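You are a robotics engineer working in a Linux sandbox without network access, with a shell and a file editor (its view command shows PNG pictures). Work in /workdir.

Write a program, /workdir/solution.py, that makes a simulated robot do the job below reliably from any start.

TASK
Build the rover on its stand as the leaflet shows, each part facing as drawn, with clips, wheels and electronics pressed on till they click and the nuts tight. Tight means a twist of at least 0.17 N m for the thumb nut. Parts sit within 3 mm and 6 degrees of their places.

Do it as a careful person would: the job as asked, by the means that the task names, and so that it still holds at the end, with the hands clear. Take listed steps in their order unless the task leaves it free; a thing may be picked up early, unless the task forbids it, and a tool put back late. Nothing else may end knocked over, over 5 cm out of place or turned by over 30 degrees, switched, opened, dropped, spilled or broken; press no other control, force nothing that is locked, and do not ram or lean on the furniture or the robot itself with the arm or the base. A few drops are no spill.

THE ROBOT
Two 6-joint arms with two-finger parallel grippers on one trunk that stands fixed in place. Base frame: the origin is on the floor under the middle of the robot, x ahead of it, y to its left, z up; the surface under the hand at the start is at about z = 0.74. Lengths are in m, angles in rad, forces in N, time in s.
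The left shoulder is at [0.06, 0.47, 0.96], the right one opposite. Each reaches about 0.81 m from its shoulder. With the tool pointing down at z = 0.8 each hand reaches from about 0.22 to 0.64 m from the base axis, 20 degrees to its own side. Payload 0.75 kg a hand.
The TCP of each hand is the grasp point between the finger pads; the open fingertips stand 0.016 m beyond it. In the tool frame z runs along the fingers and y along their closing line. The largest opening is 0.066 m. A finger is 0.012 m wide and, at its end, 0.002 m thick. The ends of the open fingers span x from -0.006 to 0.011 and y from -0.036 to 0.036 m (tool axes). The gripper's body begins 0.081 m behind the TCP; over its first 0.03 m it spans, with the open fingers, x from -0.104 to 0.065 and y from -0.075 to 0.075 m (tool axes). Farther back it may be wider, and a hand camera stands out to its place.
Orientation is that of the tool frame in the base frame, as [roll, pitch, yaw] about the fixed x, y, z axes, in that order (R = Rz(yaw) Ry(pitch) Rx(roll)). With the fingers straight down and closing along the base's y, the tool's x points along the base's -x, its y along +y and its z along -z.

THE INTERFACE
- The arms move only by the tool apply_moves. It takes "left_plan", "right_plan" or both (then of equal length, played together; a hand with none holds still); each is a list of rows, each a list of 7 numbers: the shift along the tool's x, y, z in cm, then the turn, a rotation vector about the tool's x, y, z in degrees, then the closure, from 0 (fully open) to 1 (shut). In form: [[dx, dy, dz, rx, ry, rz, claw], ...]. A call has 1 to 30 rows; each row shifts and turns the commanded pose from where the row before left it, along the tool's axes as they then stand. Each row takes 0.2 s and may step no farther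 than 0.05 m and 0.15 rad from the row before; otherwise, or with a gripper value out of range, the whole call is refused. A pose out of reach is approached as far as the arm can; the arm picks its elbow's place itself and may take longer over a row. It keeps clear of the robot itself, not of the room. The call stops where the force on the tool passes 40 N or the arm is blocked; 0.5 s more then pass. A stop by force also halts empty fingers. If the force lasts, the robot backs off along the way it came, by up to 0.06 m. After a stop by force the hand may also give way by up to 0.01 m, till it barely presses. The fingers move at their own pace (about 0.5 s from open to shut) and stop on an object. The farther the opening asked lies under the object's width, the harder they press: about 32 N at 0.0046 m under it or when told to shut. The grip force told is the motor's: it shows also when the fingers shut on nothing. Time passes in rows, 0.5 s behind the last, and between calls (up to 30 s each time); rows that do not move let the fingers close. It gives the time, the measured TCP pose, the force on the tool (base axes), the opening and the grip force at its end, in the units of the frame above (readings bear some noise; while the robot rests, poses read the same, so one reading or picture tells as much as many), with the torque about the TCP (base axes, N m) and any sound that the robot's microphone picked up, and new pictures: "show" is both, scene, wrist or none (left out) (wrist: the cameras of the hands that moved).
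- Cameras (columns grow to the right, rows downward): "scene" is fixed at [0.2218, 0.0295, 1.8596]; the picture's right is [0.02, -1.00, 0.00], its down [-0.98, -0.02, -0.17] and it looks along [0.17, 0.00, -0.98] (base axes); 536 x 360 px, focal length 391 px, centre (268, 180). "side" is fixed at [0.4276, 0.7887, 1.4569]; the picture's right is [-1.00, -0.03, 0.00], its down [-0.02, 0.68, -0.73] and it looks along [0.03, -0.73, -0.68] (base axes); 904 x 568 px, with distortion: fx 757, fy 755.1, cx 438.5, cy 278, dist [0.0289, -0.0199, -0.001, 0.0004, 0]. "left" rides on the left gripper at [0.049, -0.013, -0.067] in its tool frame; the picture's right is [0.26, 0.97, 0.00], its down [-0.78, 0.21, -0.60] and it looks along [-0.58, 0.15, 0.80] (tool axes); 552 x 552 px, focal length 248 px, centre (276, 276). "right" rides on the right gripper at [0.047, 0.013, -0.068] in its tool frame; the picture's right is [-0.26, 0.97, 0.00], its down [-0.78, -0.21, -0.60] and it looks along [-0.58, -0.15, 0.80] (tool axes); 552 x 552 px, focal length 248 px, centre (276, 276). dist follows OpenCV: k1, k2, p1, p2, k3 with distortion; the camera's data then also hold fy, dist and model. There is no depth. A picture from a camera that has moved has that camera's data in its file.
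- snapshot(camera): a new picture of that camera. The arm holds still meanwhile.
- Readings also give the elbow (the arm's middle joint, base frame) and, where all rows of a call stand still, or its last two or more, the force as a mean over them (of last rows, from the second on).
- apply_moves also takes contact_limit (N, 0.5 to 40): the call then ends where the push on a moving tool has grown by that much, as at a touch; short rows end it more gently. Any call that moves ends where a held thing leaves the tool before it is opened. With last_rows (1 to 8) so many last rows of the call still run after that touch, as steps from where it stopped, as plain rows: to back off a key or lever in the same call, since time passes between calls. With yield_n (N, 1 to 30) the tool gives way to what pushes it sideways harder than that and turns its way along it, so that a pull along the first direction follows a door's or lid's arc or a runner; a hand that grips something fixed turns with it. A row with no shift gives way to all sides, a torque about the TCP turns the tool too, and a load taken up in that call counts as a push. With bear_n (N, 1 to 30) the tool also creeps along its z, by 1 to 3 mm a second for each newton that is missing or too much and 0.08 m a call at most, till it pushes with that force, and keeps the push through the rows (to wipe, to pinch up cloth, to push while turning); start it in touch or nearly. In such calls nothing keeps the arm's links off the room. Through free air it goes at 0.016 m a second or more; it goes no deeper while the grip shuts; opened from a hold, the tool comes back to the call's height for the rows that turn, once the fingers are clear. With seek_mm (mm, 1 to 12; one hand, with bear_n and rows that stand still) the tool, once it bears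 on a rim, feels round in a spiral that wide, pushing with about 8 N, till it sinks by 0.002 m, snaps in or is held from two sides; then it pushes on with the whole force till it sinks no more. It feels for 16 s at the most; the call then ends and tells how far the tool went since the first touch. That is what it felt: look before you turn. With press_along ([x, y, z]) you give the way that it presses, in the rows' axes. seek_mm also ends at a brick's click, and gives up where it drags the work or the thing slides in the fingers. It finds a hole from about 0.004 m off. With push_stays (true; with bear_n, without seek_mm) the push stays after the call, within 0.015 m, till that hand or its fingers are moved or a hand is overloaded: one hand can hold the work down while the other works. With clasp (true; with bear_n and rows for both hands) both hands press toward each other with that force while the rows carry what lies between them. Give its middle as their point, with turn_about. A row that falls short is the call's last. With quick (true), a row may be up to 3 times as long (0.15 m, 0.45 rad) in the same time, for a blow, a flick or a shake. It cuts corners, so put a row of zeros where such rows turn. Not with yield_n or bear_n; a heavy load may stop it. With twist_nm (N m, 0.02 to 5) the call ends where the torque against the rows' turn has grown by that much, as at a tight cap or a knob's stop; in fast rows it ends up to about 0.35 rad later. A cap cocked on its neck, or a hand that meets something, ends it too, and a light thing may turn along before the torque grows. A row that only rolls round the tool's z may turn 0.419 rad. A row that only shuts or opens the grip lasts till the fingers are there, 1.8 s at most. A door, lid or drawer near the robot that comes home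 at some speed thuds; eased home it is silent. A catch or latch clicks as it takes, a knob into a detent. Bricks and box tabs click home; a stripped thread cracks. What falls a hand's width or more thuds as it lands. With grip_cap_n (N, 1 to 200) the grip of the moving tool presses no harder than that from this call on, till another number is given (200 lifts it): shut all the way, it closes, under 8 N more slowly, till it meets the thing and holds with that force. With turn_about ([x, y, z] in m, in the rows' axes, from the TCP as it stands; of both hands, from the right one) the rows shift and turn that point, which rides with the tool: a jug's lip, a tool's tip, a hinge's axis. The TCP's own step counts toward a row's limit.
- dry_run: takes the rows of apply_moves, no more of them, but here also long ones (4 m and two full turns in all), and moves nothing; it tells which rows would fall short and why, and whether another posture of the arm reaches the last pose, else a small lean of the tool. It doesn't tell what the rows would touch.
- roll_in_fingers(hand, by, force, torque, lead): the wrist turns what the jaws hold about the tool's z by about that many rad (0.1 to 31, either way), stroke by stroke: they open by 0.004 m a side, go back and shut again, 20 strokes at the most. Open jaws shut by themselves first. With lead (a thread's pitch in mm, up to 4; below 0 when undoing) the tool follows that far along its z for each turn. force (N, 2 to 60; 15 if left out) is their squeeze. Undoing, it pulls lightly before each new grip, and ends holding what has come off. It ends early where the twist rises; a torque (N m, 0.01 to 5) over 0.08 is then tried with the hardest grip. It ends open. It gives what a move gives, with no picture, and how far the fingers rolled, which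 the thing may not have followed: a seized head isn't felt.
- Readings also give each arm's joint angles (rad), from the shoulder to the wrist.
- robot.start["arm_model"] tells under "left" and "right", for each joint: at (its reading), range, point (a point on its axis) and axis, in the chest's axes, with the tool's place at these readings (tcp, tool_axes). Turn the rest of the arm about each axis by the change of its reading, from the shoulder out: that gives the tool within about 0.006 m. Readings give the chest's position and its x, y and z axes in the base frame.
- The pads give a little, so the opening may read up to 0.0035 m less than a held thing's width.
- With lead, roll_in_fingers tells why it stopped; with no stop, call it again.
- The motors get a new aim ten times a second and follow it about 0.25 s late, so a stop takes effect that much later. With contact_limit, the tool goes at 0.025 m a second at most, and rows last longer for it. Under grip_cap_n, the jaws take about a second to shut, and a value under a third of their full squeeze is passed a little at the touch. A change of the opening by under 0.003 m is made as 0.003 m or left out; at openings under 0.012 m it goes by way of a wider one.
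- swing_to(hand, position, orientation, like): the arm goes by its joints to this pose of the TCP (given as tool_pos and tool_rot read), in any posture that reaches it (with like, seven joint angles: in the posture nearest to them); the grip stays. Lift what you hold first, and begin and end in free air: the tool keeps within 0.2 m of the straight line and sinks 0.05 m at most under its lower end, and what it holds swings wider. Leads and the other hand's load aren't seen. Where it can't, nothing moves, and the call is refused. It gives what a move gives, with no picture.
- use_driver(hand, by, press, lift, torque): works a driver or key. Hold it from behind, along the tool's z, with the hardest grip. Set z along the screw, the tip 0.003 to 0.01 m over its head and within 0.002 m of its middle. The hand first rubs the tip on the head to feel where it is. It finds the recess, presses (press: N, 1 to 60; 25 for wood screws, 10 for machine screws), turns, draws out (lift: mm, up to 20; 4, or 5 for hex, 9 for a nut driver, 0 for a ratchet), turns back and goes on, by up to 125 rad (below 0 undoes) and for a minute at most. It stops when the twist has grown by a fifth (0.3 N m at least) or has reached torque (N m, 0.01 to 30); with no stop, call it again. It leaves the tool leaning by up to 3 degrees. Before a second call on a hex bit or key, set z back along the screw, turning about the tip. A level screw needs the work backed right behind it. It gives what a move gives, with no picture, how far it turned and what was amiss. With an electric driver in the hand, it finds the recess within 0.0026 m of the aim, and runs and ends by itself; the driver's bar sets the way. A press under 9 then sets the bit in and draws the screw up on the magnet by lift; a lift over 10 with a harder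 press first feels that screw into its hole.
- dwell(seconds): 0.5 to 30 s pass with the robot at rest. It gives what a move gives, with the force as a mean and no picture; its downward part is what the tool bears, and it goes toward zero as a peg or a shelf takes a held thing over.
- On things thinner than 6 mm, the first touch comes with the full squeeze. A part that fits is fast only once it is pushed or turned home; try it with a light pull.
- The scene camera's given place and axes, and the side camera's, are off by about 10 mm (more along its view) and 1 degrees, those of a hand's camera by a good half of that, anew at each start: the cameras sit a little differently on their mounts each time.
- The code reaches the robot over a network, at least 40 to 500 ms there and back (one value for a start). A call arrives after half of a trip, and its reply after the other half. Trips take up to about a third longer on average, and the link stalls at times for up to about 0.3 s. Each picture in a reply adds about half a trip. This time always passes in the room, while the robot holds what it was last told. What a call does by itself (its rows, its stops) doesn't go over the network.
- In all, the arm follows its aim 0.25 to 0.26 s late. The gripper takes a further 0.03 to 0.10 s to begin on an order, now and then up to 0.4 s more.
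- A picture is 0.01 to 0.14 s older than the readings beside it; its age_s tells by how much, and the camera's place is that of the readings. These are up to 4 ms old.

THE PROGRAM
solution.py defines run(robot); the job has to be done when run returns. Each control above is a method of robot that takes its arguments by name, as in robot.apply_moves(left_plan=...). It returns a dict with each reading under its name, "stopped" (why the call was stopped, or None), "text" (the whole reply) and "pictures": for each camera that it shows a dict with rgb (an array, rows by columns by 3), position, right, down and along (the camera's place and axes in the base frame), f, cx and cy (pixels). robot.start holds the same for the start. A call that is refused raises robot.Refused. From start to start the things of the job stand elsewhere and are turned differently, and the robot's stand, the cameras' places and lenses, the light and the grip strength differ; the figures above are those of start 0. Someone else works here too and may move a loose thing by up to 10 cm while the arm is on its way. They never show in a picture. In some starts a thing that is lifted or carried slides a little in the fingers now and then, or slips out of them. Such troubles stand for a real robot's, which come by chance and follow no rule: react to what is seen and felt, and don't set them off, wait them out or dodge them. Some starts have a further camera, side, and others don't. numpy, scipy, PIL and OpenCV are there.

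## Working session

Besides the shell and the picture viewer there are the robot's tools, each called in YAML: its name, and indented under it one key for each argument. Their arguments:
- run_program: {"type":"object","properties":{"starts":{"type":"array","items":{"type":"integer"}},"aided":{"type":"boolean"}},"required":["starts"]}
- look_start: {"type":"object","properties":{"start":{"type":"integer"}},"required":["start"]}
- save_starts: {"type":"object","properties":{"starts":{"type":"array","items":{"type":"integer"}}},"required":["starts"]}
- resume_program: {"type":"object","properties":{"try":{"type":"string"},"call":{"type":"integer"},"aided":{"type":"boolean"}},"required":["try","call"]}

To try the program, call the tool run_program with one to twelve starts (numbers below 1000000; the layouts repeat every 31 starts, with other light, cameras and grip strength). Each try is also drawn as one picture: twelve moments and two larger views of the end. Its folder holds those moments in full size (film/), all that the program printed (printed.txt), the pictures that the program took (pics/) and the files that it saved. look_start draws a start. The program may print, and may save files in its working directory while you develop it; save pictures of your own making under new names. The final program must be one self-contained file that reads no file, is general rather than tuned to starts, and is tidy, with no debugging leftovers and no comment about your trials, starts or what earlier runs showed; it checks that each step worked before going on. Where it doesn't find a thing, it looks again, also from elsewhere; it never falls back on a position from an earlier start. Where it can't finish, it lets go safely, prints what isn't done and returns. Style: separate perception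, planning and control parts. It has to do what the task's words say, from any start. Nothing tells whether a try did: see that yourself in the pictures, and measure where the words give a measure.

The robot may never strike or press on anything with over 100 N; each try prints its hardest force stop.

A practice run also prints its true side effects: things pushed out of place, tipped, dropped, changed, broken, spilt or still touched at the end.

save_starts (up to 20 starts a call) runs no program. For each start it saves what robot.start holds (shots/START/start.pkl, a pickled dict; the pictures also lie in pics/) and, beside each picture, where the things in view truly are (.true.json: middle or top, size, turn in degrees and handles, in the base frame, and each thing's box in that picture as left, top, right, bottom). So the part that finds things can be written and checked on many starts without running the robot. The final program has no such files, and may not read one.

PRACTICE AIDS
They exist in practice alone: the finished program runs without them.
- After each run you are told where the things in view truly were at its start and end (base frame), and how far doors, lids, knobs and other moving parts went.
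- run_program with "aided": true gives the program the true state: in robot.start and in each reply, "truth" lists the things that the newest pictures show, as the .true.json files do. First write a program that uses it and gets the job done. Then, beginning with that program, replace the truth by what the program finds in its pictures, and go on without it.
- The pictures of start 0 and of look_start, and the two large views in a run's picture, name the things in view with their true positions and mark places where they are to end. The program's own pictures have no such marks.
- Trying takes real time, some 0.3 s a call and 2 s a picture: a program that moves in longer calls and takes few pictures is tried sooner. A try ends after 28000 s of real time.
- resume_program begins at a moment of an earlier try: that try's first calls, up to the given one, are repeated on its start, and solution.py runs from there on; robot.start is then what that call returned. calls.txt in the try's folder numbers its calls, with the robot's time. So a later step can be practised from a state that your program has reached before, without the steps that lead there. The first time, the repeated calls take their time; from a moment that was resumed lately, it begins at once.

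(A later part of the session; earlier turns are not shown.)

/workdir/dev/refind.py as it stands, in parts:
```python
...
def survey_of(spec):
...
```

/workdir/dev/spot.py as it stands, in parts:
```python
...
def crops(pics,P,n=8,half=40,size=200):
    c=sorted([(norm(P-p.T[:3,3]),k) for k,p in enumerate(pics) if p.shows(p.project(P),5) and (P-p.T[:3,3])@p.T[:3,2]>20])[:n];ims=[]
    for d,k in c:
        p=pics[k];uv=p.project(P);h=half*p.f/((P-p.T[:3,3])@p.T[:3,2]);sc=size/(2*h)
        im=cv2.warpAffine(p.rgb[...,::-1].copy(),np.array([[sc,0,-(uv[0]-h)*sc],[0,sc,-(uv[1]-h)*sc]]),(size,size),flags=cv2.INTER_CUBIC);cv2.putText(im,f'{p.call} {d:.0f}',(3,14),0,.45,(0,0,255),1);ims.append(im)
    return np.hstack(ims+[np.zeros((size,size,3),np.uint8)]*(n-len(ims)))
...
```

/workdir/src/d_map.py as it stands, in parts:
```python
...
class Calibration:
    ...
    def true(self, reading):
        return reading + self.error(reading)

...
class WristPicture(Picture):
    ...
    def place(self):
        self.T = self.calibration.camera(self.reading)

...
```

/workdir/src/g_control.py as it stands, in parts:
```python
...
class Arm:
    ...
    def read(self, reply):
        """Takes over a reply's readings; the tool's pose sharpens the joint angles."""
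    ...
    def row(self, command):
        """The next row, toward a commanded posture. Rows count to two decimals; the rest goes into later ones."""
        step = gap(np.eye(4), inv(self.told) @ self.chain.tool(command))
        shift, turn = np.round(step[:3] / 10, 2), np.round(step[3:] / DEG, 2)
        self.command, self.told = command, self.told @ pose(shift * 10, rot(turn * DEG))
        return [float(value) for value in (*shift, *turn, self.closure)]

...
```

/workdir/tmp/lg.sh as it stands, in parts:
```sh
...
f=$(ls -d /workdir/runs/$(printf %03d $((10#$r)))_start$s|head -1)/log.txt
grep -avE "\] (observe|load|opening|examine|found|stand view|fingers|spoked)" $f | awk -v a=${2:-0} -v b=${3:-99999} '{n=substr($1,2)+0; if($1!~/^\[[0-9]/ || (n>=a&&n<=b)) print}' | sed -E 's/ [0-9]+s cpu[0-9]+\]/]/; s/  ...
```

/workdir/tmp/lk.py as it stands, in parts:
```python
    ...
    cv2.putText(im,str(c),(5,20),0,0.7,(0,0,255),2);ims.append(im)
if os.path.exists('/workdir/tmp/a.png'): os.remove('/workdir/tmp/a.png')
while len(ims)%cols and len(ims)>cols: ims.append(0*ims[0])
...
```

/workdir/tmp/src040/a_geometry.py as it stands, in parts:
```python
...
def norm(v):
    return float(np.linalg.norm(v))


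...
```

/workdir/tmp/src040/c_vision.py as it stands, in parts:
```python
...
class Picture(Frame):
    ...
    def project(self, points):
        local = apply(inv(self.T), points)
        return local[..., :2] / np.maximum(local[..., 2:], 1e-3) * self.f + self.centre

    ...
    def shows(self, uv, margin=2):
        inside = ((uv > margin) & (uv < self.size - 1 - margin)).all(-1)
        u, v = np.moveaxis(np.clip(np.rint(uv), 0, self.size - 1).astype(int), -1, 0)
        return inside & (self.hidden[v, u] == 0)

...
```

```bash
cd /workdir && cat src/e_finder.py; cat tmp/rf.sh; grep -a "found\|examine" runs/042_start65/log.txt | grep -a spacer | cut -c1-170 | head -30
```

```text
# ======================================================================================
# Perception: finding things
# ======================================================================================

def placed(T, x, y, yaw):
    return pose((x, y, 0), rot(yaw * EZ)) @ T


def find_fixture(pictures, kind, xs, ys, yaws, others=()):
    """A large, upright thing at its likeliest place around the points of a grid, or None."""
    results, lying = [(0.1, None)], (kind.rests + kind.perches)[0]
    for picture in pictures:
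        found = []
        for x, y in itertools.product(xs, ys):
            poses = [placed(lying, x, y, yaw * DEG) for yaw in yaws]
            found += match_poses(picture, kind.shape, poses, 0.6 * (xs[1] - xs[0]), others)[:1]
        for _, T in sorted(found, key=lambda entry: -entry[0])[:5]:
            part = Part(kind, T)
            fit = Fit([(picture, part)], [Tie(part, (15, 15, 3), (DEG, DEG, 0.1))], others).run(6, 300)
            quality, length = fit.quality(part)
            results.append((quality * length / (length + 30), part))
    note("fixture", kind.name, np.sort([entry[0] for entry in results])[::-1][:4])  #D
    return max(results, key=lambda entry: entry[0])[1]


def find_leaflet(pictures):
    return find_fixture(pictures, LEAFLET, (580, 700, 820), range(-240, 241, 120), range(-28, 29, 4))


def find_stand(pictures, others):
    return find_fixture(pictures, STAND, (380, 480, 580), range(-200, 201, 100), range(-120, -59, 6), others)


def on_table(spots):
    return (np.abs(spots[..., 0] - 520) < 318) & (np.abs(spots[..., 1]) < 670)


def blobs(picture, mask, height, least, most):
    """Places over the table of the patches of a mask whose area, in square mm, lies in a range."""
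    _, _, stats, middles = cv2.connectedComponentsWithStats(mask.astype(np.uint8))
    spots = picture.on_level(middles[1:], TABLE_Z + height)
    rays = spots - picture.T[:3, 3]
    depth = rays @ picture.T[:3, 2]
    area = stats[1:, 4] * (depth / picture.f) ** 2 * depth / np.linalg.norm(rays, axis=1)
    return spots[(area > least) & (area < most) & on_table(spots)]


def follow_up(picture, part, reach, others):
    """Finds a known part in a picture whose camera is only roughly known, and moves the camera to suit."""
    poses = [spin(yaw * DEG * EZ, part.middle()) @ part.T for yaw in range(-9, 10, 3)]
    poses = [pose(unit(part.middle() - picture.T[:3, 3]) * depth) @ T for T in poses for depth in (-14, 0, 14)]
    first, results = picture.T, [(0.0, picture.T)]
    for _, T in match_poses(picture, part.shape, poses, reach, level=False)[:3]:
        picture.T = part.T @ inv(T) @ first
        fit = Fit([(picture, part)], [Tie(picture, 15, 4 * DEG)], others).run(10, 400)
        results.append((fit.quality(part)[0], picture.T))
    quality, picture.T = max(results, key=lambda entry: entry[0])
    return quality


def spoked_side(wheel, pictures):
    """Above 0 if the pictures show the wheel's dark cut-outs on its +x side and none on the other one."""
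    a, votes = np.arange(48) * np.pi / 24, 0.0
    for picture, side in itertools.product(pictures, SIDES):
        ring = apply(wheel.T, along("x", 15.8 * np.cos(a), 15.8 * np.sin(a), 12.8 * side))
        to_eye, uv = picture.T[:3, 3] - ring.mean(0), picture.project(ring)
        facing = side * wheel.T[:3, 0] @ unit(to_eye)
        if facing > 0.2 and picture.shows(uv).all():
            colours = picture.sample(uv[None])[0]
            yellow = colours[:, :2].mean(1) - colours[:, 2]
            ripple = abs(yellow @ np.exp(6j * a)) / (np.abs(yellow).sum() + 0.1)
            votes += side * facing / norm(to_eye) * (ripple - 0.12)
    note("spoked side", round(votes * 1000, 2))  #D
    return votes


class Finder:
    """Finds loose parts in a set of wrist pictures: patches of colour suggest places, models confirm them."""

    def __init__(self, world, pictures):
        self.world, self.pictures = world, pictures
        self.masks = {picture: self.classify(picture) for picture in pictures}

    @staticmethod
    def classify(picture):
        """A bit for each material that a pixel may show. Metal: all that stands out; hole: small, enclosed dark spots."""
        colours = picture.levels / picture.SCALE
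        likely = likeness(colours, picture.glare) > 0.35
        likely[..., MATERIAL["black"]] &= on_table(picture.on_level(np.indices(picture.size).T, TABLE_Z))
        level = np.clip(colours.min(-1) * 128, 0, 255).astype(np.uint8)
        around = cv2.medianBlur(level, 25).astype(np.float32)
        odd = (np.abs(level - around) > 0.11 * around + 2).astype(np.uint8)
        likely[..., MATERIAL["metal"]] = cv2.morphologyEx(odd, cv2.MORPH_CLOSE, np.ones((5, 5), np.uint8))
        grey, rims = colours.mean(-1), []
        for a in np.arange(12) * np.pi / 6:
            spoke = cv2.line(np.zeros((13, 13), np.uint8), (6, 6), (round(6 + 6 * np.cos(a)), round(6 + 6 * np.sin(a))), 1)
            rims.append(cv2.dilate(grey, spoke))
        rim = np.min(rims, axis=0)
        likely[..., MATERIAL["hole"]] = (grey < 0.8 * rim) & (rim > 0.7)
        return (likely @ (1 << np.arange(len(MATERIALS)))).astype(np.uint16)

    def unexplained(self, picture, material):
        parts = [part for part in self.world.parts if material == "wood" or part.kind not in HOLDERS + [STAND]]
        free = (picture.hidden | picture.cover(parts, 2)) == 0
        return free & (self.masks[picture] >> MATERIAL[material] & 1 > 0)

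    def seeds(self, kind):
        """Places where several pictures show a patch that could be of this kind, the likeliest first."""
        seeds = []
        for material, least, most, height in kind.clues:
            spots = np.vstack([blobs(picture, self.unexplained(picture, material), height, least, most)
                               for picture in self.pictures])
            radius, worth = (7, 2) if material == "hole" else (8 + 0.4 * kind.shape.radius, 1)
            while len(spots):
                near = np.linalg.norm(spots[:, None] - spots, axis=-1) < radius
                group = near[near.sum(1).argmax()]
                seeds.append((1 + worth * (int(group.sum()) - 1), np.median(spots[group], axis=0)))
                spots = spots[~group]
        return sorted(seeds, key=lambda seed: -seed[0])

    def best_views(self, part, count):
        """The pictures that show a part largest and least hidden."""
        worth = []
        for picture in self.pictures:
            seen, eye = picture.share_seen(part), picture.T[:3, 3]
            if seen > 0.3:
                points = apply(part.T, part.shape.points[::len(part.shape.points) // 12])
                hits = cast([other for other in self.world.parts if other is not part], eye, unit(points - eye))[0]
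                seen *= (hits > np.linalg.norm(points - eye, axis=1)).mean()
                worth.append((seen ** 2 / norm(part.middle() - eye), picture))
        worth.sort(key=lambda entry: -entry[0])
        return [picture for value, picture in worth[:count] if value > 0.25 * worth[0][0]]

    def examine(self, kind, spot):
        """The quality and the part that best explain a place."""
        views = self.best_views(Part(kind, placed(kind.stances()[0], *spot[:2], 0)), 5)
        poses = [placed(T, *spot[:2], 0) for T in kind.stances()]
        guesses = []
        for picture in views[:2]:
            ranked = match_poses(picture, kind.shape, poses, 8 + 0.22 * kind.shape.radius, self.world.parts)
            for _, T in distinct(kind, ranked, 4):
                part = Part(kind, T)
                fit = Fit([(view, part) for view in views[:3]], [self.tie(part)], self.world.parts)
                fit.run(12 if kind is DECK else 5, 130)
                guesses.append((self.rating(fit, part), part.T))
        results, guesses = [(0.0, None)], distinct(kind, sorted(guesses, key=lambda entry: -entry[0]), 3)
        for (_, T), leaning in [*((guess, False) for guess in guesses), *((guess, True) for guess in guesses)]:
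            if not leaning or 0.15 < max(entry[0] for entry in results) < 0.45 and kind in KIT:
                part = Part(kind, T)
                tie = Tie(part, 5, 15 * DEG) if leaning else self.tie(part)
                fit = Fit([(view, part) for view in views], [tie], self.world.parts).run(9 if leaning else 3, 400)
                results.append((self.rating(fit, part) - 0.07 * leaning, part))
        note("examine", kind.name, spot, len(views), np.array([r[0] for r in results[1:]]))  #D
        quality, part = max(results, key=lambda entry: entry[0])
        if part and kind is WHEEL and spoked_side(part, self.best_views(part, 8)) < 0:
            part.T = part.T @ spin(np.pi * EZ)
        return quality, part

    @staticmethod
    def tie(part):
        if part.kind is DECK:
            return Tie(part, (5, 5, 6), (5 * DEG, 5 * DEG, 0.1))
        return Tie(part, (4, 4, 2 if part.kind is SPACER else 0.7), (0.7 * DEG, 0.7 * DEG, 0.15))

    @staticmethod
    def rating(fit, part):
        quality, length = fit.quality(part)
        return quality * length / (length + 40)

    def find(self, kind, count):
        """Adds up to so many parts of a kind to the map."""
        found, seeds = [], self.seeds(kind)
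        for support, spot in seeds[:count + (2 if kind in HOLDERS else int(300 / (kind.shape.radius ** 0.5 * 5)))]:
            sure = [entry for entry in found if entry[0] > 0.5]
            if len(sure) >= count and (kind not in (BATTERY, BOARD) or support < 0.5 * sure[0][1]):
                break
            if any(norm((part.middle() - spot)[:2]) < 0.8 * kind.shape.radius for _, _, part in found):
                continue
            quality, part = self.examine(kind, spot)
            if quality > 0.4:
                found.append((quality, support, part))
        added = []
        for quality, _, part in sorted(found, key=lambda entry: -entry[0]):
            if len(added) < count and Room(self.world.obstacles(clutter=False)).around(part.solid()) > -3:
                note("found", kind.name, round(quality, 2), part.middle())  #D
                added.append(part)
                self.world.add(part)
        return added

    def tighten(self, parts=None, reach=4):
        """Lets all pictures correct the map and the calibrations."""
        self.world.sightings = [s for s in self.world.sightings if not any(s.reading is p.reading for p in self.pictures)]
        for picture in self.pictures:
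            picture.place()
            self.world.register(picture, reach, parts, reach / 3)
        self.world.adjust()
        for picture in self.pictures:
            picture.place()


def distinct(kind, ranked, count):
    """The first few ranked poses that differ from each other."""
    chosen = []
    for score, T in ranked:
        misses = [gap(kind.nearest(T, other), other) for _, other in chosen]
        if all(norm(miss[:3]) > 4 or norm(miss[3:]) > 25 * DEG for miss in misses):
            chosen.append((score, T))
        if len(chosen) == count:
            break
    return chosen
#!/bin/bash
export OMP_NUM_THREADS=1 OPENBLAS_NUM_THREADS=1; cd /workdir
echo $* | tr ' ' '\n' | xargs -P2 -I{} python3 dev/refind.py {} 2>&1 | tr -d "'" | cut -c1-260
[42 146s cpu42] examine spacer [592.06  35.6  782.  ] 5 [0.64 0.21 0.16]
[42 146s cpu42] examine spacer [ 353.16 -419.17  747.  ] 5 [0.2  0.19 0.19 0.18 0.15 0.16]
[42 146s cpu42] examine spacer [750.23 -34.15 782.  ] 0 []
[42 146s cpu42] examine spacer [747.81 -42.76 790.  ] 0 []
[42 146s cpu43] examine spacer [ 440.02 -480.55  747.  ] 5 [0.14 0.14 0.14]
[42 146s cpu43] examine spacer [ 337.9  -151.95  747.  ] 5 [0.14 0.14 0.11]
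[42 146s cpu44] examine spacer [ 282.09 -341.39  747.  ] 5 [0.18 0.13 0.15 0.1  0.08 0.09]
[42 146s cpu44] examine spacer [749.97 -63.59 782.  ] 0 []
[42 146s cpu44] examine spacer [733.46 142.8  782.  ] 0 []
[42 146s cpu44] examine spacer [731.65 147.9  790.  ] 0 []
[42 146s cpu45] examine spacer [ 375.83 -332.59  747.  ] 5 [0.23 0.17 0.17 0.21 0.14 0.1 ]
[42 146s cpu45] examine spacer [522.98 336.5  747.  ] 5 [0.28 0.1  0.2  0.17 0.03 0.01]
[42 146s cpu46] examine spacer [518.68 -38.22 782.  ] 5 [0.22 0.21 0.2  0.13 0.14 0.04]
[42 146s cpu46] examine spacer [ 369.93 -396.29  782.  ] 5 [0.15 0.14 0.14]
[42 146s cpu47] examine spacer [ 523.59 -178.62  782.  ] 5 [0.34 0.24 0.09 0.32 0.22 0.05]
[42 146s cpu47] found spacer 0.64 [592.23  35.73 760.5 ]
[76 270s cpu62] examine spacer [341.34 279.37 782.  ] 5 [0.56 0.26 0.26]
[76 270s cpu63] examine spacer [612.29 156.61 782.  ] 5 [0.04 0.05 0.03]
[76 270s cpu63] examine spacer [597.42 156.35 790.  ] 4 [0.07 0.06 0.07]
[76 270s cpu64] examine spacer [312.09 346.97 747.  ] 5 [0.17 0.15 0.15 0.12 0.08 0.08]
[76 270s cpu64] examine spacer [764.75 207.89 782.  ] 2 [0.19 0.18 0.18 0.14 0.11 0.11]
[76 270s cpu65] examine spacer [384.24 246.71 782.  ] 5 [0.5  0.23 0.19]
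[76 270s cpu65] examine spacer [451.44 -26.29 790.  ] 4 [0.37 0.27 0.24 0.31 0.12 0.08]
[76 270s cpu66] examine spacer [754.95 202.7  790.  ] 2 [0.2  0.18 0.16 0.06 0.1  0.09]
[76 270s cpu66] examine spacer [402.13 320.83 790.  ] 4 [0.06 0.05 0.04]
[76 270s cpu67] examine spacer [443.75  38.3  747.  ] 5 [0.36 0.29 0.3  0.29 0.23 0.07]
[76 270s cpu67] examine spacer [441.16 -31.47 747.  ] 4 [0.37 0.14 0.18 0.31 0.11 0.12]
[76 270s cpu68] examine spacer [ 693.34 -156.01  747.  ] 5 [0.34 0.32 0.2  0.24 0.25 0.13]
[76 270s cpu68] examine spacer [472.85 312.38 747.  ] 5 [0.09 0.07 0.05]
[76 270s cpu69] examine spacer [434.79 350.46 747.  ] 5 [0.2  0.08 0.09 0.26 0.02 0.09]
```

```bash
cd /workdir && cat dev/refind.py; for d in runs/038_* runs/040_* runs/042_*; do echo -n "$d "; grep -a "] found" $d/log.txt | awk '{n=substr($1,2)+0; if(n>45) printf "%s:%s(%s) ", n, $5, ($5=="thumb"||$5=="upper"||$5=="peg"||$5=="deck"||$5=="socket")?$7:$6}' | cut -c1-200; echo; done
```

```text
# refind.py RUN:S ... : the finder again on the recorded survey pictures
exec(open('/workdir/dev/lib.py').read())
import re
def survey_of(spec):
    r,s=spec.split(':');run='/workdir/runs/%03d_start%s'%(int(r),s)
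    n=min(int(re.findall(r'state(\d+)',f)[0]) for f in glob.glob(run+'/state*.pkl'))
    st=revive(f'{run}/state{n}.pkl',None);log=open(run+'/log.txt',errors='ignore').read().split('\n')
    first=max(int(l[1:].split()[0]) for l in log if 'stand view' in l);ends=sorted({int(l[1:].split()[0]) for l in log if '] examine' in l and int(l[1:].split()[0])<=n})
    rounds=[[] for e in ends]
    for c,name,k,rep in read_tape(run+'/tape.pkl'):
        if first<c<=ends[-1] and rep.get('pictures'):
            rep=unpack(rep);hand=list(rep['pictures'])[0];arm=st.arms[HANDS.index(hand)];arm.read(rep)
            p=WristPicture(rep['pictures'][hand],arm.calibration,arm.reading,arm.opening,False);p.call=c
            rounds[int(np.searchsorted(ends,c))].append(p)
        if c>n: break
    return st,rounds
if __name__=='__main__':
  for spec in sys.argv[1:]:
    _LOG[0]=open(f'/workdir/tmp/refind{spec.split(":")[1]}.txt','w');t0=time.time()
    st,rounds=survey_of(spec);W=st.world;old=list(W.parts);W.parts=[p for p in W.parts if p.kind in (STAND,LEAFLET)];W.clutter=W.clutter[:1];W.around_deck=[]
    W.sightings=[s for s in W.sightings if s.part in W.parts];out=[]
    for k,pics in enumerate(rounds):
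        st.survey=lambda n:pics;st.take_stock(list(KIT)+HOLDERS,(k,));out.append([f'{k.name}{c}' for k,c in st.missing().items()])
    new=[f'{p.kind.name}{p.middle().round()}' for p in W.parts if not any(o.kind is p.kind and norm(o.middle()-p.middle())<6 for o in old)]
    print(spec,out,'NEW',new,'%.0fs'%(time.time()-t0),flush=True)
runs/038_start35 79:spacer(0.58) 1021:deck(0.69) 1021:thumb(0.42) 

runs/038_start45 368:deck(0.52) 402:wheel(0.63) 590:upper(0.68) 644:thumb(0.73) 

runs/038_start46 154:motor(0.72) 454:wheel(0.43) 665:wheel(0.52) 

runs/038_start47 77:wheel(0.55) 77:thumb(0.48) 243:thumb(0.68) 

runs/038_start49 77:battery(0.79) 128:battery(0.8) 459:wheel(0.56) 565:wheel(0.52) 671:wheel(0.51) 790:wheel(0.52) 896:wheel(0.56) 1002:wheel(0.47) 1108:wheel(0.56) 

runs/038_start51 76:deck(0.78) 460:spacer(0.54) 531:thumb(0.55) 847:thumb(0.75) 

runs/038_start52 171:deck(0.46) 171:motor(0.76) 

runs/038_start53 78:spacer(0.56) 78:spacer(0.55) 142:motor(0.65) 

runs/040_start31 76:motor(0.66) 391:wheel(0.6) 

runs/040_start32 78:spacer(0.57) 78:spacer(0.56) 

runs/040_start33 
runs/040_start38 97:clip(0.76) 

runs/040_start44 262:clip(0.73) 262:spacer(0.42) 1100:board(0.55) 

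runs/040_start48 79:thumb(0.78) 

runs/040_start55 1307:deck(0.74) 1307:thumb(0.72) 

runs/040_start56 134:deck(0.49) 134:motor(0.73) 

runs/040_start58 
runs/040_start59 76:spacer(0.5) 1087:thumb(0.67) 

runs/040_start60 77:clip(0.75) 

runs/040_start61 54:upper(0.45) 54:socket(0.68) 54:board(0.42) 54:motor(0.55) 54:battery(0.74) 54:wheel(0.58) 54:wheel(0.56) 54:sensor(0.69) 54:clip(0.65) 54:clip(0.62) 54:spacer(0.5) 54:spacer(0.48) 54:spacer(0.41) 5

runs/042_start62 76:spacer(0.56) 696:spacer(0.41) 812:spacer(0.4) 928:spacer(0.42) 951:spacer(0.41) 974:spacer(0.41) 997:spacer(0.4) 1020:spacer(0.4) 1136:spacer(0.42) 1252:spacer(0.41) 

runs/042_start64 77:spacer(0.55) 1675:wheel(0.76) 

runs/042_start65 76:spacer(0.56) 76:spacer(0.5) 110:spacer(0.53) 161:spacer(0.46) 1059:spacer(0.42) 1312:spacer(0.42) 

runs/042_start66 473:upper(0.76) 

runs/042_start67 
runs/042_start68 76:upper(0.56) 704:spacer(0.41) 1009:spacer(0.4) 1092:spacer(0.43) 1178:spacer(0.45) 1242:spacer(0.45) 1308:spacer(0.47) 

runs/042_start70 111:spacer(0.47) 674:spacer(0.44) 793:spacer(0.41) 951:spacer(0.42) 956:spacer(0.45) 

runs/042_start71 76:spacer(0.56) 

runs/042_start72 188:motor(0.8) 211:motor(0.77) 234:motor(0.73) 257:motor(0.79) 280:motor(0.8) 303:motor(0.8) 326:motor(0.81) 349:motor(0.78) 

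runs/042_start75 111:spacer(0.53) 169:chassis(0.63) 169:spacer(0.48) 814:spacer(0.41) 1005:spacer(0.41) 1384:spacer(0.4) 

runs/042_start90 132:battery(0.89) 847:spacer(0.45) 847:spacer(0.41) 955:spacer(0.45) 955:spacer(0.41) 959:spacer(0.41) 

runs/042_start92 265:deck(0.75) 
```

```bash
cd /workdir && cat > tmp/crops.py <<'EOF'
# crops.py RUN:S x,y,z ... : the survey's crops around points
exec(open('/workdir/dev/refind.py').read().split("if __name__")[0])
rows=[]
for a in sys.argv[1:]:
    if ':' in a: st,rounds=survey_of(a);pics=[p for r in rounds for p in r];continue
    P=np.array(eval(a),float);c=[]
    for p in pics:
        p.place();uv=p.project(P)
        if p.shows(uv,20) and (P-p.T[:3,3])@p.T[:3,2]>0: c.append((norm(P-p.T[:3,3]),p,uv))
    c.sort(key=lambda e:e[0]);row=[]
    for d,p,uv in c[:8]:
        h=40*p.f/((P-p.T[:3,3])@p.T[:3,2]);sc=110/h
        im=cv2.warpAffine(p.rgb[...,::-1].copy(),np.array([[sc,0,-(uv[0]-h)*sc],[0,sc,-(uv[1]-h)*sc]]),(220,220),flags=cv2.INTER_CUBIC)
        cv2.putText(im,f'{p.call} {d:.0f}',(3,14),0,0.5,(0,0,255),1);row.append(im)
    rows.append(np.hstack(row+[np.zeros((220,220,3),np.uint8)]*(8-len(row))))
cv2.imwrite('/workdir/tmp/a.png',np.vstack(rows))
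EOF
rm -f tmp/a.png; python3 tmp/crops.py 42:65 526,67,746 469,-36,745 344,278,761 386,244,761 42:70 627,364,746
```

```text
(no output)
```

View /workdir/tmp/a.png

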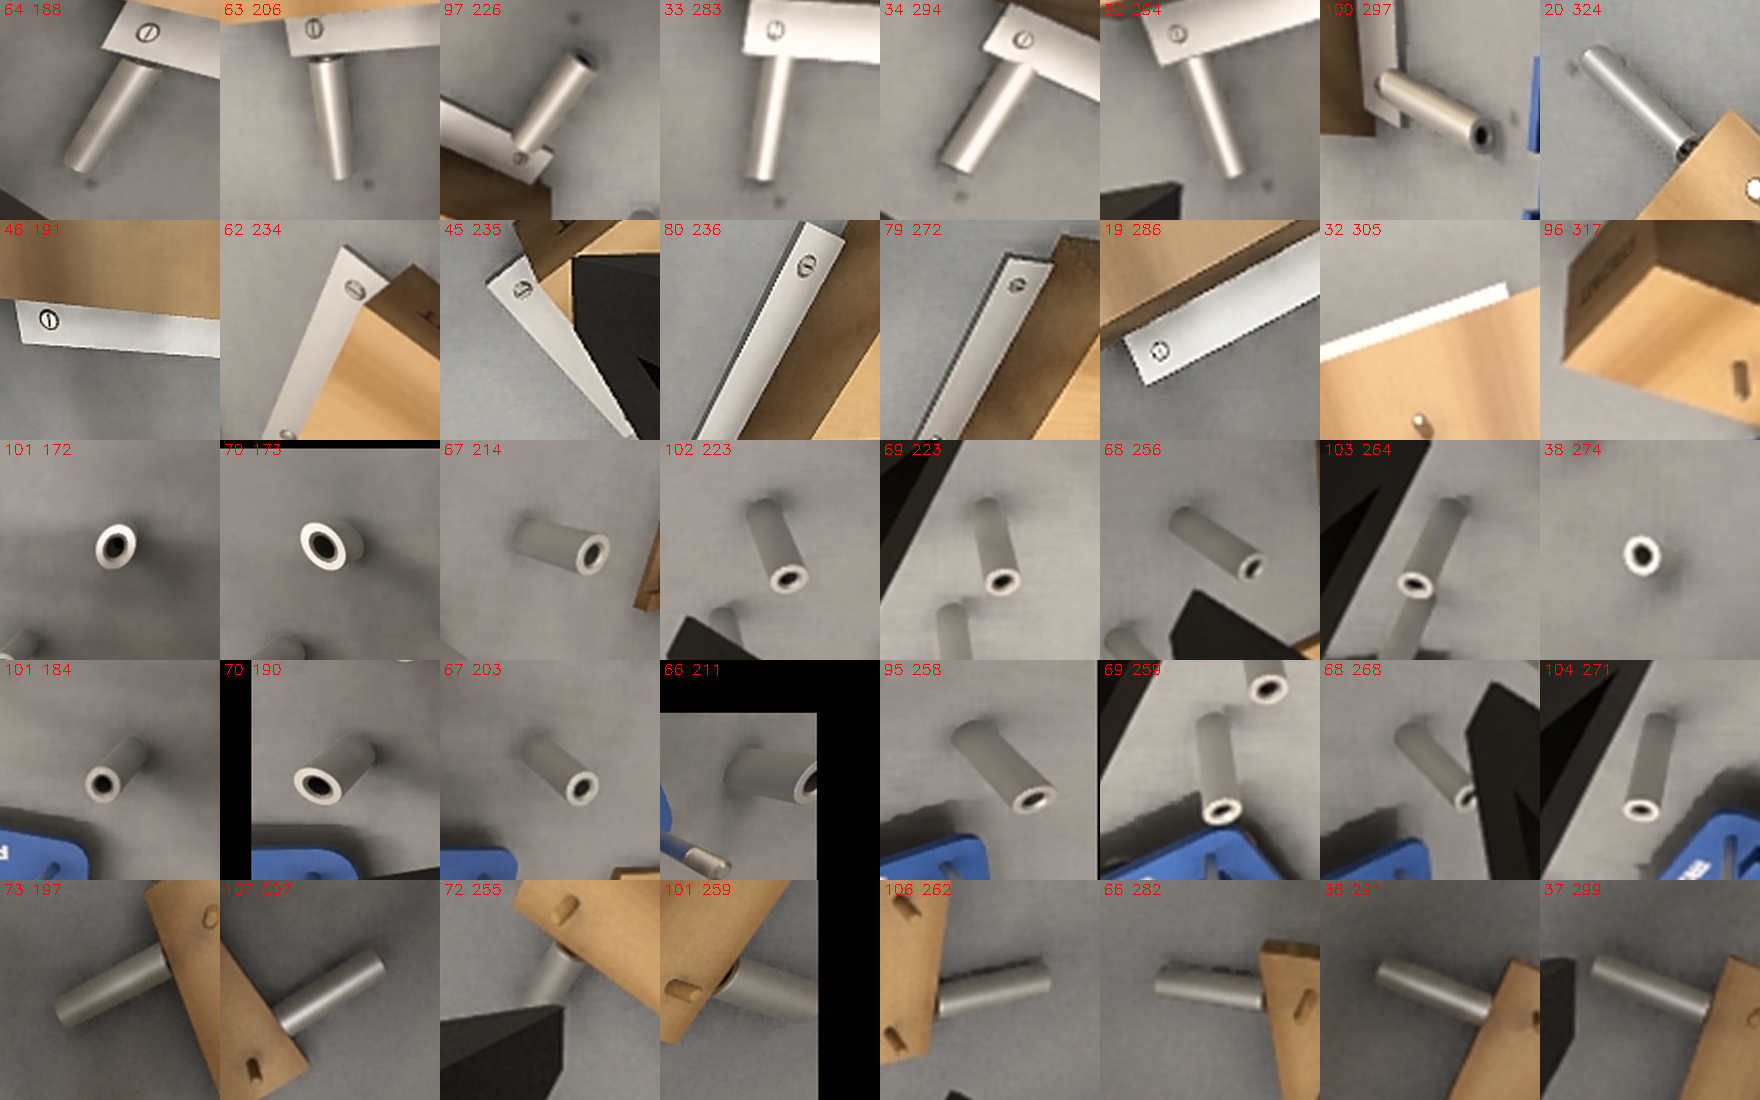

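```bash
cd /workdir && grep -a "] found spacer 0.4" runs/04[02]_*/log.txt runs/038_*/log.txt | sed -E 's/runs.//; s/.log.txt:/ /; s/ [0-9]+s cpu[0-9]+//; s/found spacer//; s/ +/ /g' ; ls runs/042_start62; for s in 62 68 75 90; do grep -a -i "spacer" runs/042_start$s/*.txt 2>/dev/null | grep -av "log.txt" | cut -c1-200 | tail -3; done
```

```text
040_start44 [262] 0.42 [223.91 66.9 759.99]
040_start58 [43] 0.49 [563.4 546.75 760.59]
040_start61 [54] 0.48 [664.25 385.81 760.21]
040_start61 [54] 0.41 [350.52 397.84 760.91]
040_start61 [88] 0.47 [549.34 196.93 760.93]
042_start62 [696] 0.41 [353.91 154.32 745.79]
042_start62 [812] 0.4 [356.83 18.03 744.91]
042_start62 [928] 0.42 [355.14 19.3 745.28]
042_start62 [951] 0.41 [354.41 20.67 746.16]
042_start62 [974] 0.41 [353.98 21.61 746.13]
042_start62 [997] 0.4 [354.39 20.37 746.14]
042_start62 [1020] 0.4 [354.53 20.88 746.63]
042_start62 [1136] 0.42 [354.28 19.35 745.13]
042_start62 [1252] 0.41 [354.18 19.12 745.14]
042_start65 [161] 0.46 [460.75 41.42 742.61]
042_start65 [1059] 0.42 [681.33 159.31 739.66]
042_start65 [1312] 0.42 [680.98 166.09 739.81]
042_start68 [704] 0.41 [373.59 209.11 745.27]
042_start68 [1009] 0.4 [324.54 3.6 743.64]
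042_start68 [1092] 0.43 [320.67 -1.37 745.73]
042_start68 [1178] 0.45 [323.59 -2.22 745.91]
042_start68 [1242] 0.45 [668.14 10.4 741.22]
042_start68 [1308] 0.47 [323.63 -2.07 745.97]
042_start70 [111] 0.47 [625.19 366.87 746.6 ]
042_start70 [674] 0.44 [279. 14.55 745.55]
042_start70 [793] 0.41 [282.77 12.02 745.42]
042_start70 [951] 0.42 [ 431.98 -188.97 738.26]
042_start70 [956] 0.45 [283.39 14.86 743.06]
042_start75 [169] 0.48 [222.26 66.54 761.06]
042_start75 [814] 0.41 [261.31 -24.98 746.88]
042_start75 [1005] 0.41 [261.59 -24.33 747.01]
042_start75 [1384] 0.4 [261.19 -24.34 746.62]
042_start90 [847] 0.45 [ 548.61 -169.02 744.49]
042_start90 [847] 0.41 [323.93 96.52 743.02]
042_start90 [955] 0.45 [679.56 136.24 742.32]
042_start90 [955] 0.41 [ 681.71 -152.48 740.28]
042_start90 [959] 0.41 [707.11 207.38 760.04]
calls.txt
film
film.png
log.txt
looks
pics
printed.txt
solution.py
state107.pkl
state124.pkl
state1277.pkl
state138.pkl
state159.pkl
state184.pkl
state221.pkl
state238.pkl
state254.pkl
state279.pkl
state294.pkl
state325.pkl
state344.pkl
state356.pkl
state372.pkl
state394.pkl
state407.pkl
state424.pkl
state599.pkl
state644.pkl
state670.pkl
state76.pkl
state91.pkl
tape.pkl
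runs/042_start62/printed.txt:Trouble: no spacer could be brought to its seat
runs/042_start62/printed.txt:Trouble: no spacer could be brought to its seat
runs/042_start62/printed.txt:Not done: spacer, upper deck, thumb nut, thumb nut, thumb nut, thumb nut, board, beacon, sensor
runs/042_start68/printed.txt:Trouble: no spacer could be brought to its seat
runs/042_start68/printed.txt:Trouble: no spacer could be brought to its seat
runs/042_start68/printed.txt:Not done: spacer, upper deck, thumb nut, thumb nut, thumb nut, thumb nut, board, beacon, sensor
runs/042_start75/printed.txt:Trouble: no spacer could be brought to its seat
runs/042_start75/printed.txt:Trouble: no spacer could be brought to its seat
runs/042_start75/printed.txt:Not done: spacer, upper deck, thumb nut, thumb nut, thumb nut, thumb nut, board, beacon, sensor
runs/042_start90/printed.txt:Trouble: no spacer could be brought to its seat
runs/042_start90/printed.txt:Trouble: the spacer is not properly between the fingers
runs/042_start90/printed.txt:Not done: spacer, spacer, upper deck, thumb nut, thumb nut, thumb nut, thumb nut, board, beacon, sensor
```

```bash
cd /workdir && python3 - <<'EOF'
import json,glob
for s in range(31):
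    f=sorted(glob.glob(f'/workdir/shots/{s}/pics/*scene*true.json'))[0]
    d=json.load(open(f));d=d if isinstance(d,list) else d.get('things',d)
    sp=[t for t in d if 'spacer' in t['name']]
    odd=[t['centre'] for t in sp if abs(t['centre'][2]-0.761)>0.0015]
    if odd or len(sp)!=4: print(s,len(sp),odd)
EOF
cat tmp/lst2.py | head -20; ls tmp/src040 >/dev/null; ls -d runs/*/tape.pkl | wc -l; df -h /workdir | tail -1
```

```text
3 4 [[0.526, 0.067, 0.746]]
8 4 [[0.627, 0.364, 0.746]]
12 4 [[0.411, 0.457, 0.746]]
16 4 [[0.485, 0.498, 0.769]]
17 4 [[0.657, 0.154, 0.769]]
19 4 [[0.574, 0.39, 0.769]]
26 4 [[0.493, -0.065, 0.765]]
import json,glob,collections,pickle
import numpy as np
def things(s):
    seen={}
    for f in glob.glob(f'shots/{s}/pics/*.true.json'):
        for t in json.load(open(f))['things']:
            seen[(t['name'],tuple(t['centre']))]=t
    return list(seen.values())
if __name__=='__main__':
  for s in range(31):
    T=things(s)
    print(s,' | '.join(f"{t['name'].split()[-1][:4]} {t['centre'][0]:.2f},{t['centre'][1]:.2f},{t['yaw']:.0f}"+(f",t{t['tilt']}" if t['name']=='upper deck' else '') for t in sorted(T,key=lambda t:t['name']) if t['name'] in('rover chassis','upper deck','rover battery','rover motor','rover wheel')))
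75
/dev/vda        252G   21G   61G  25% /
```

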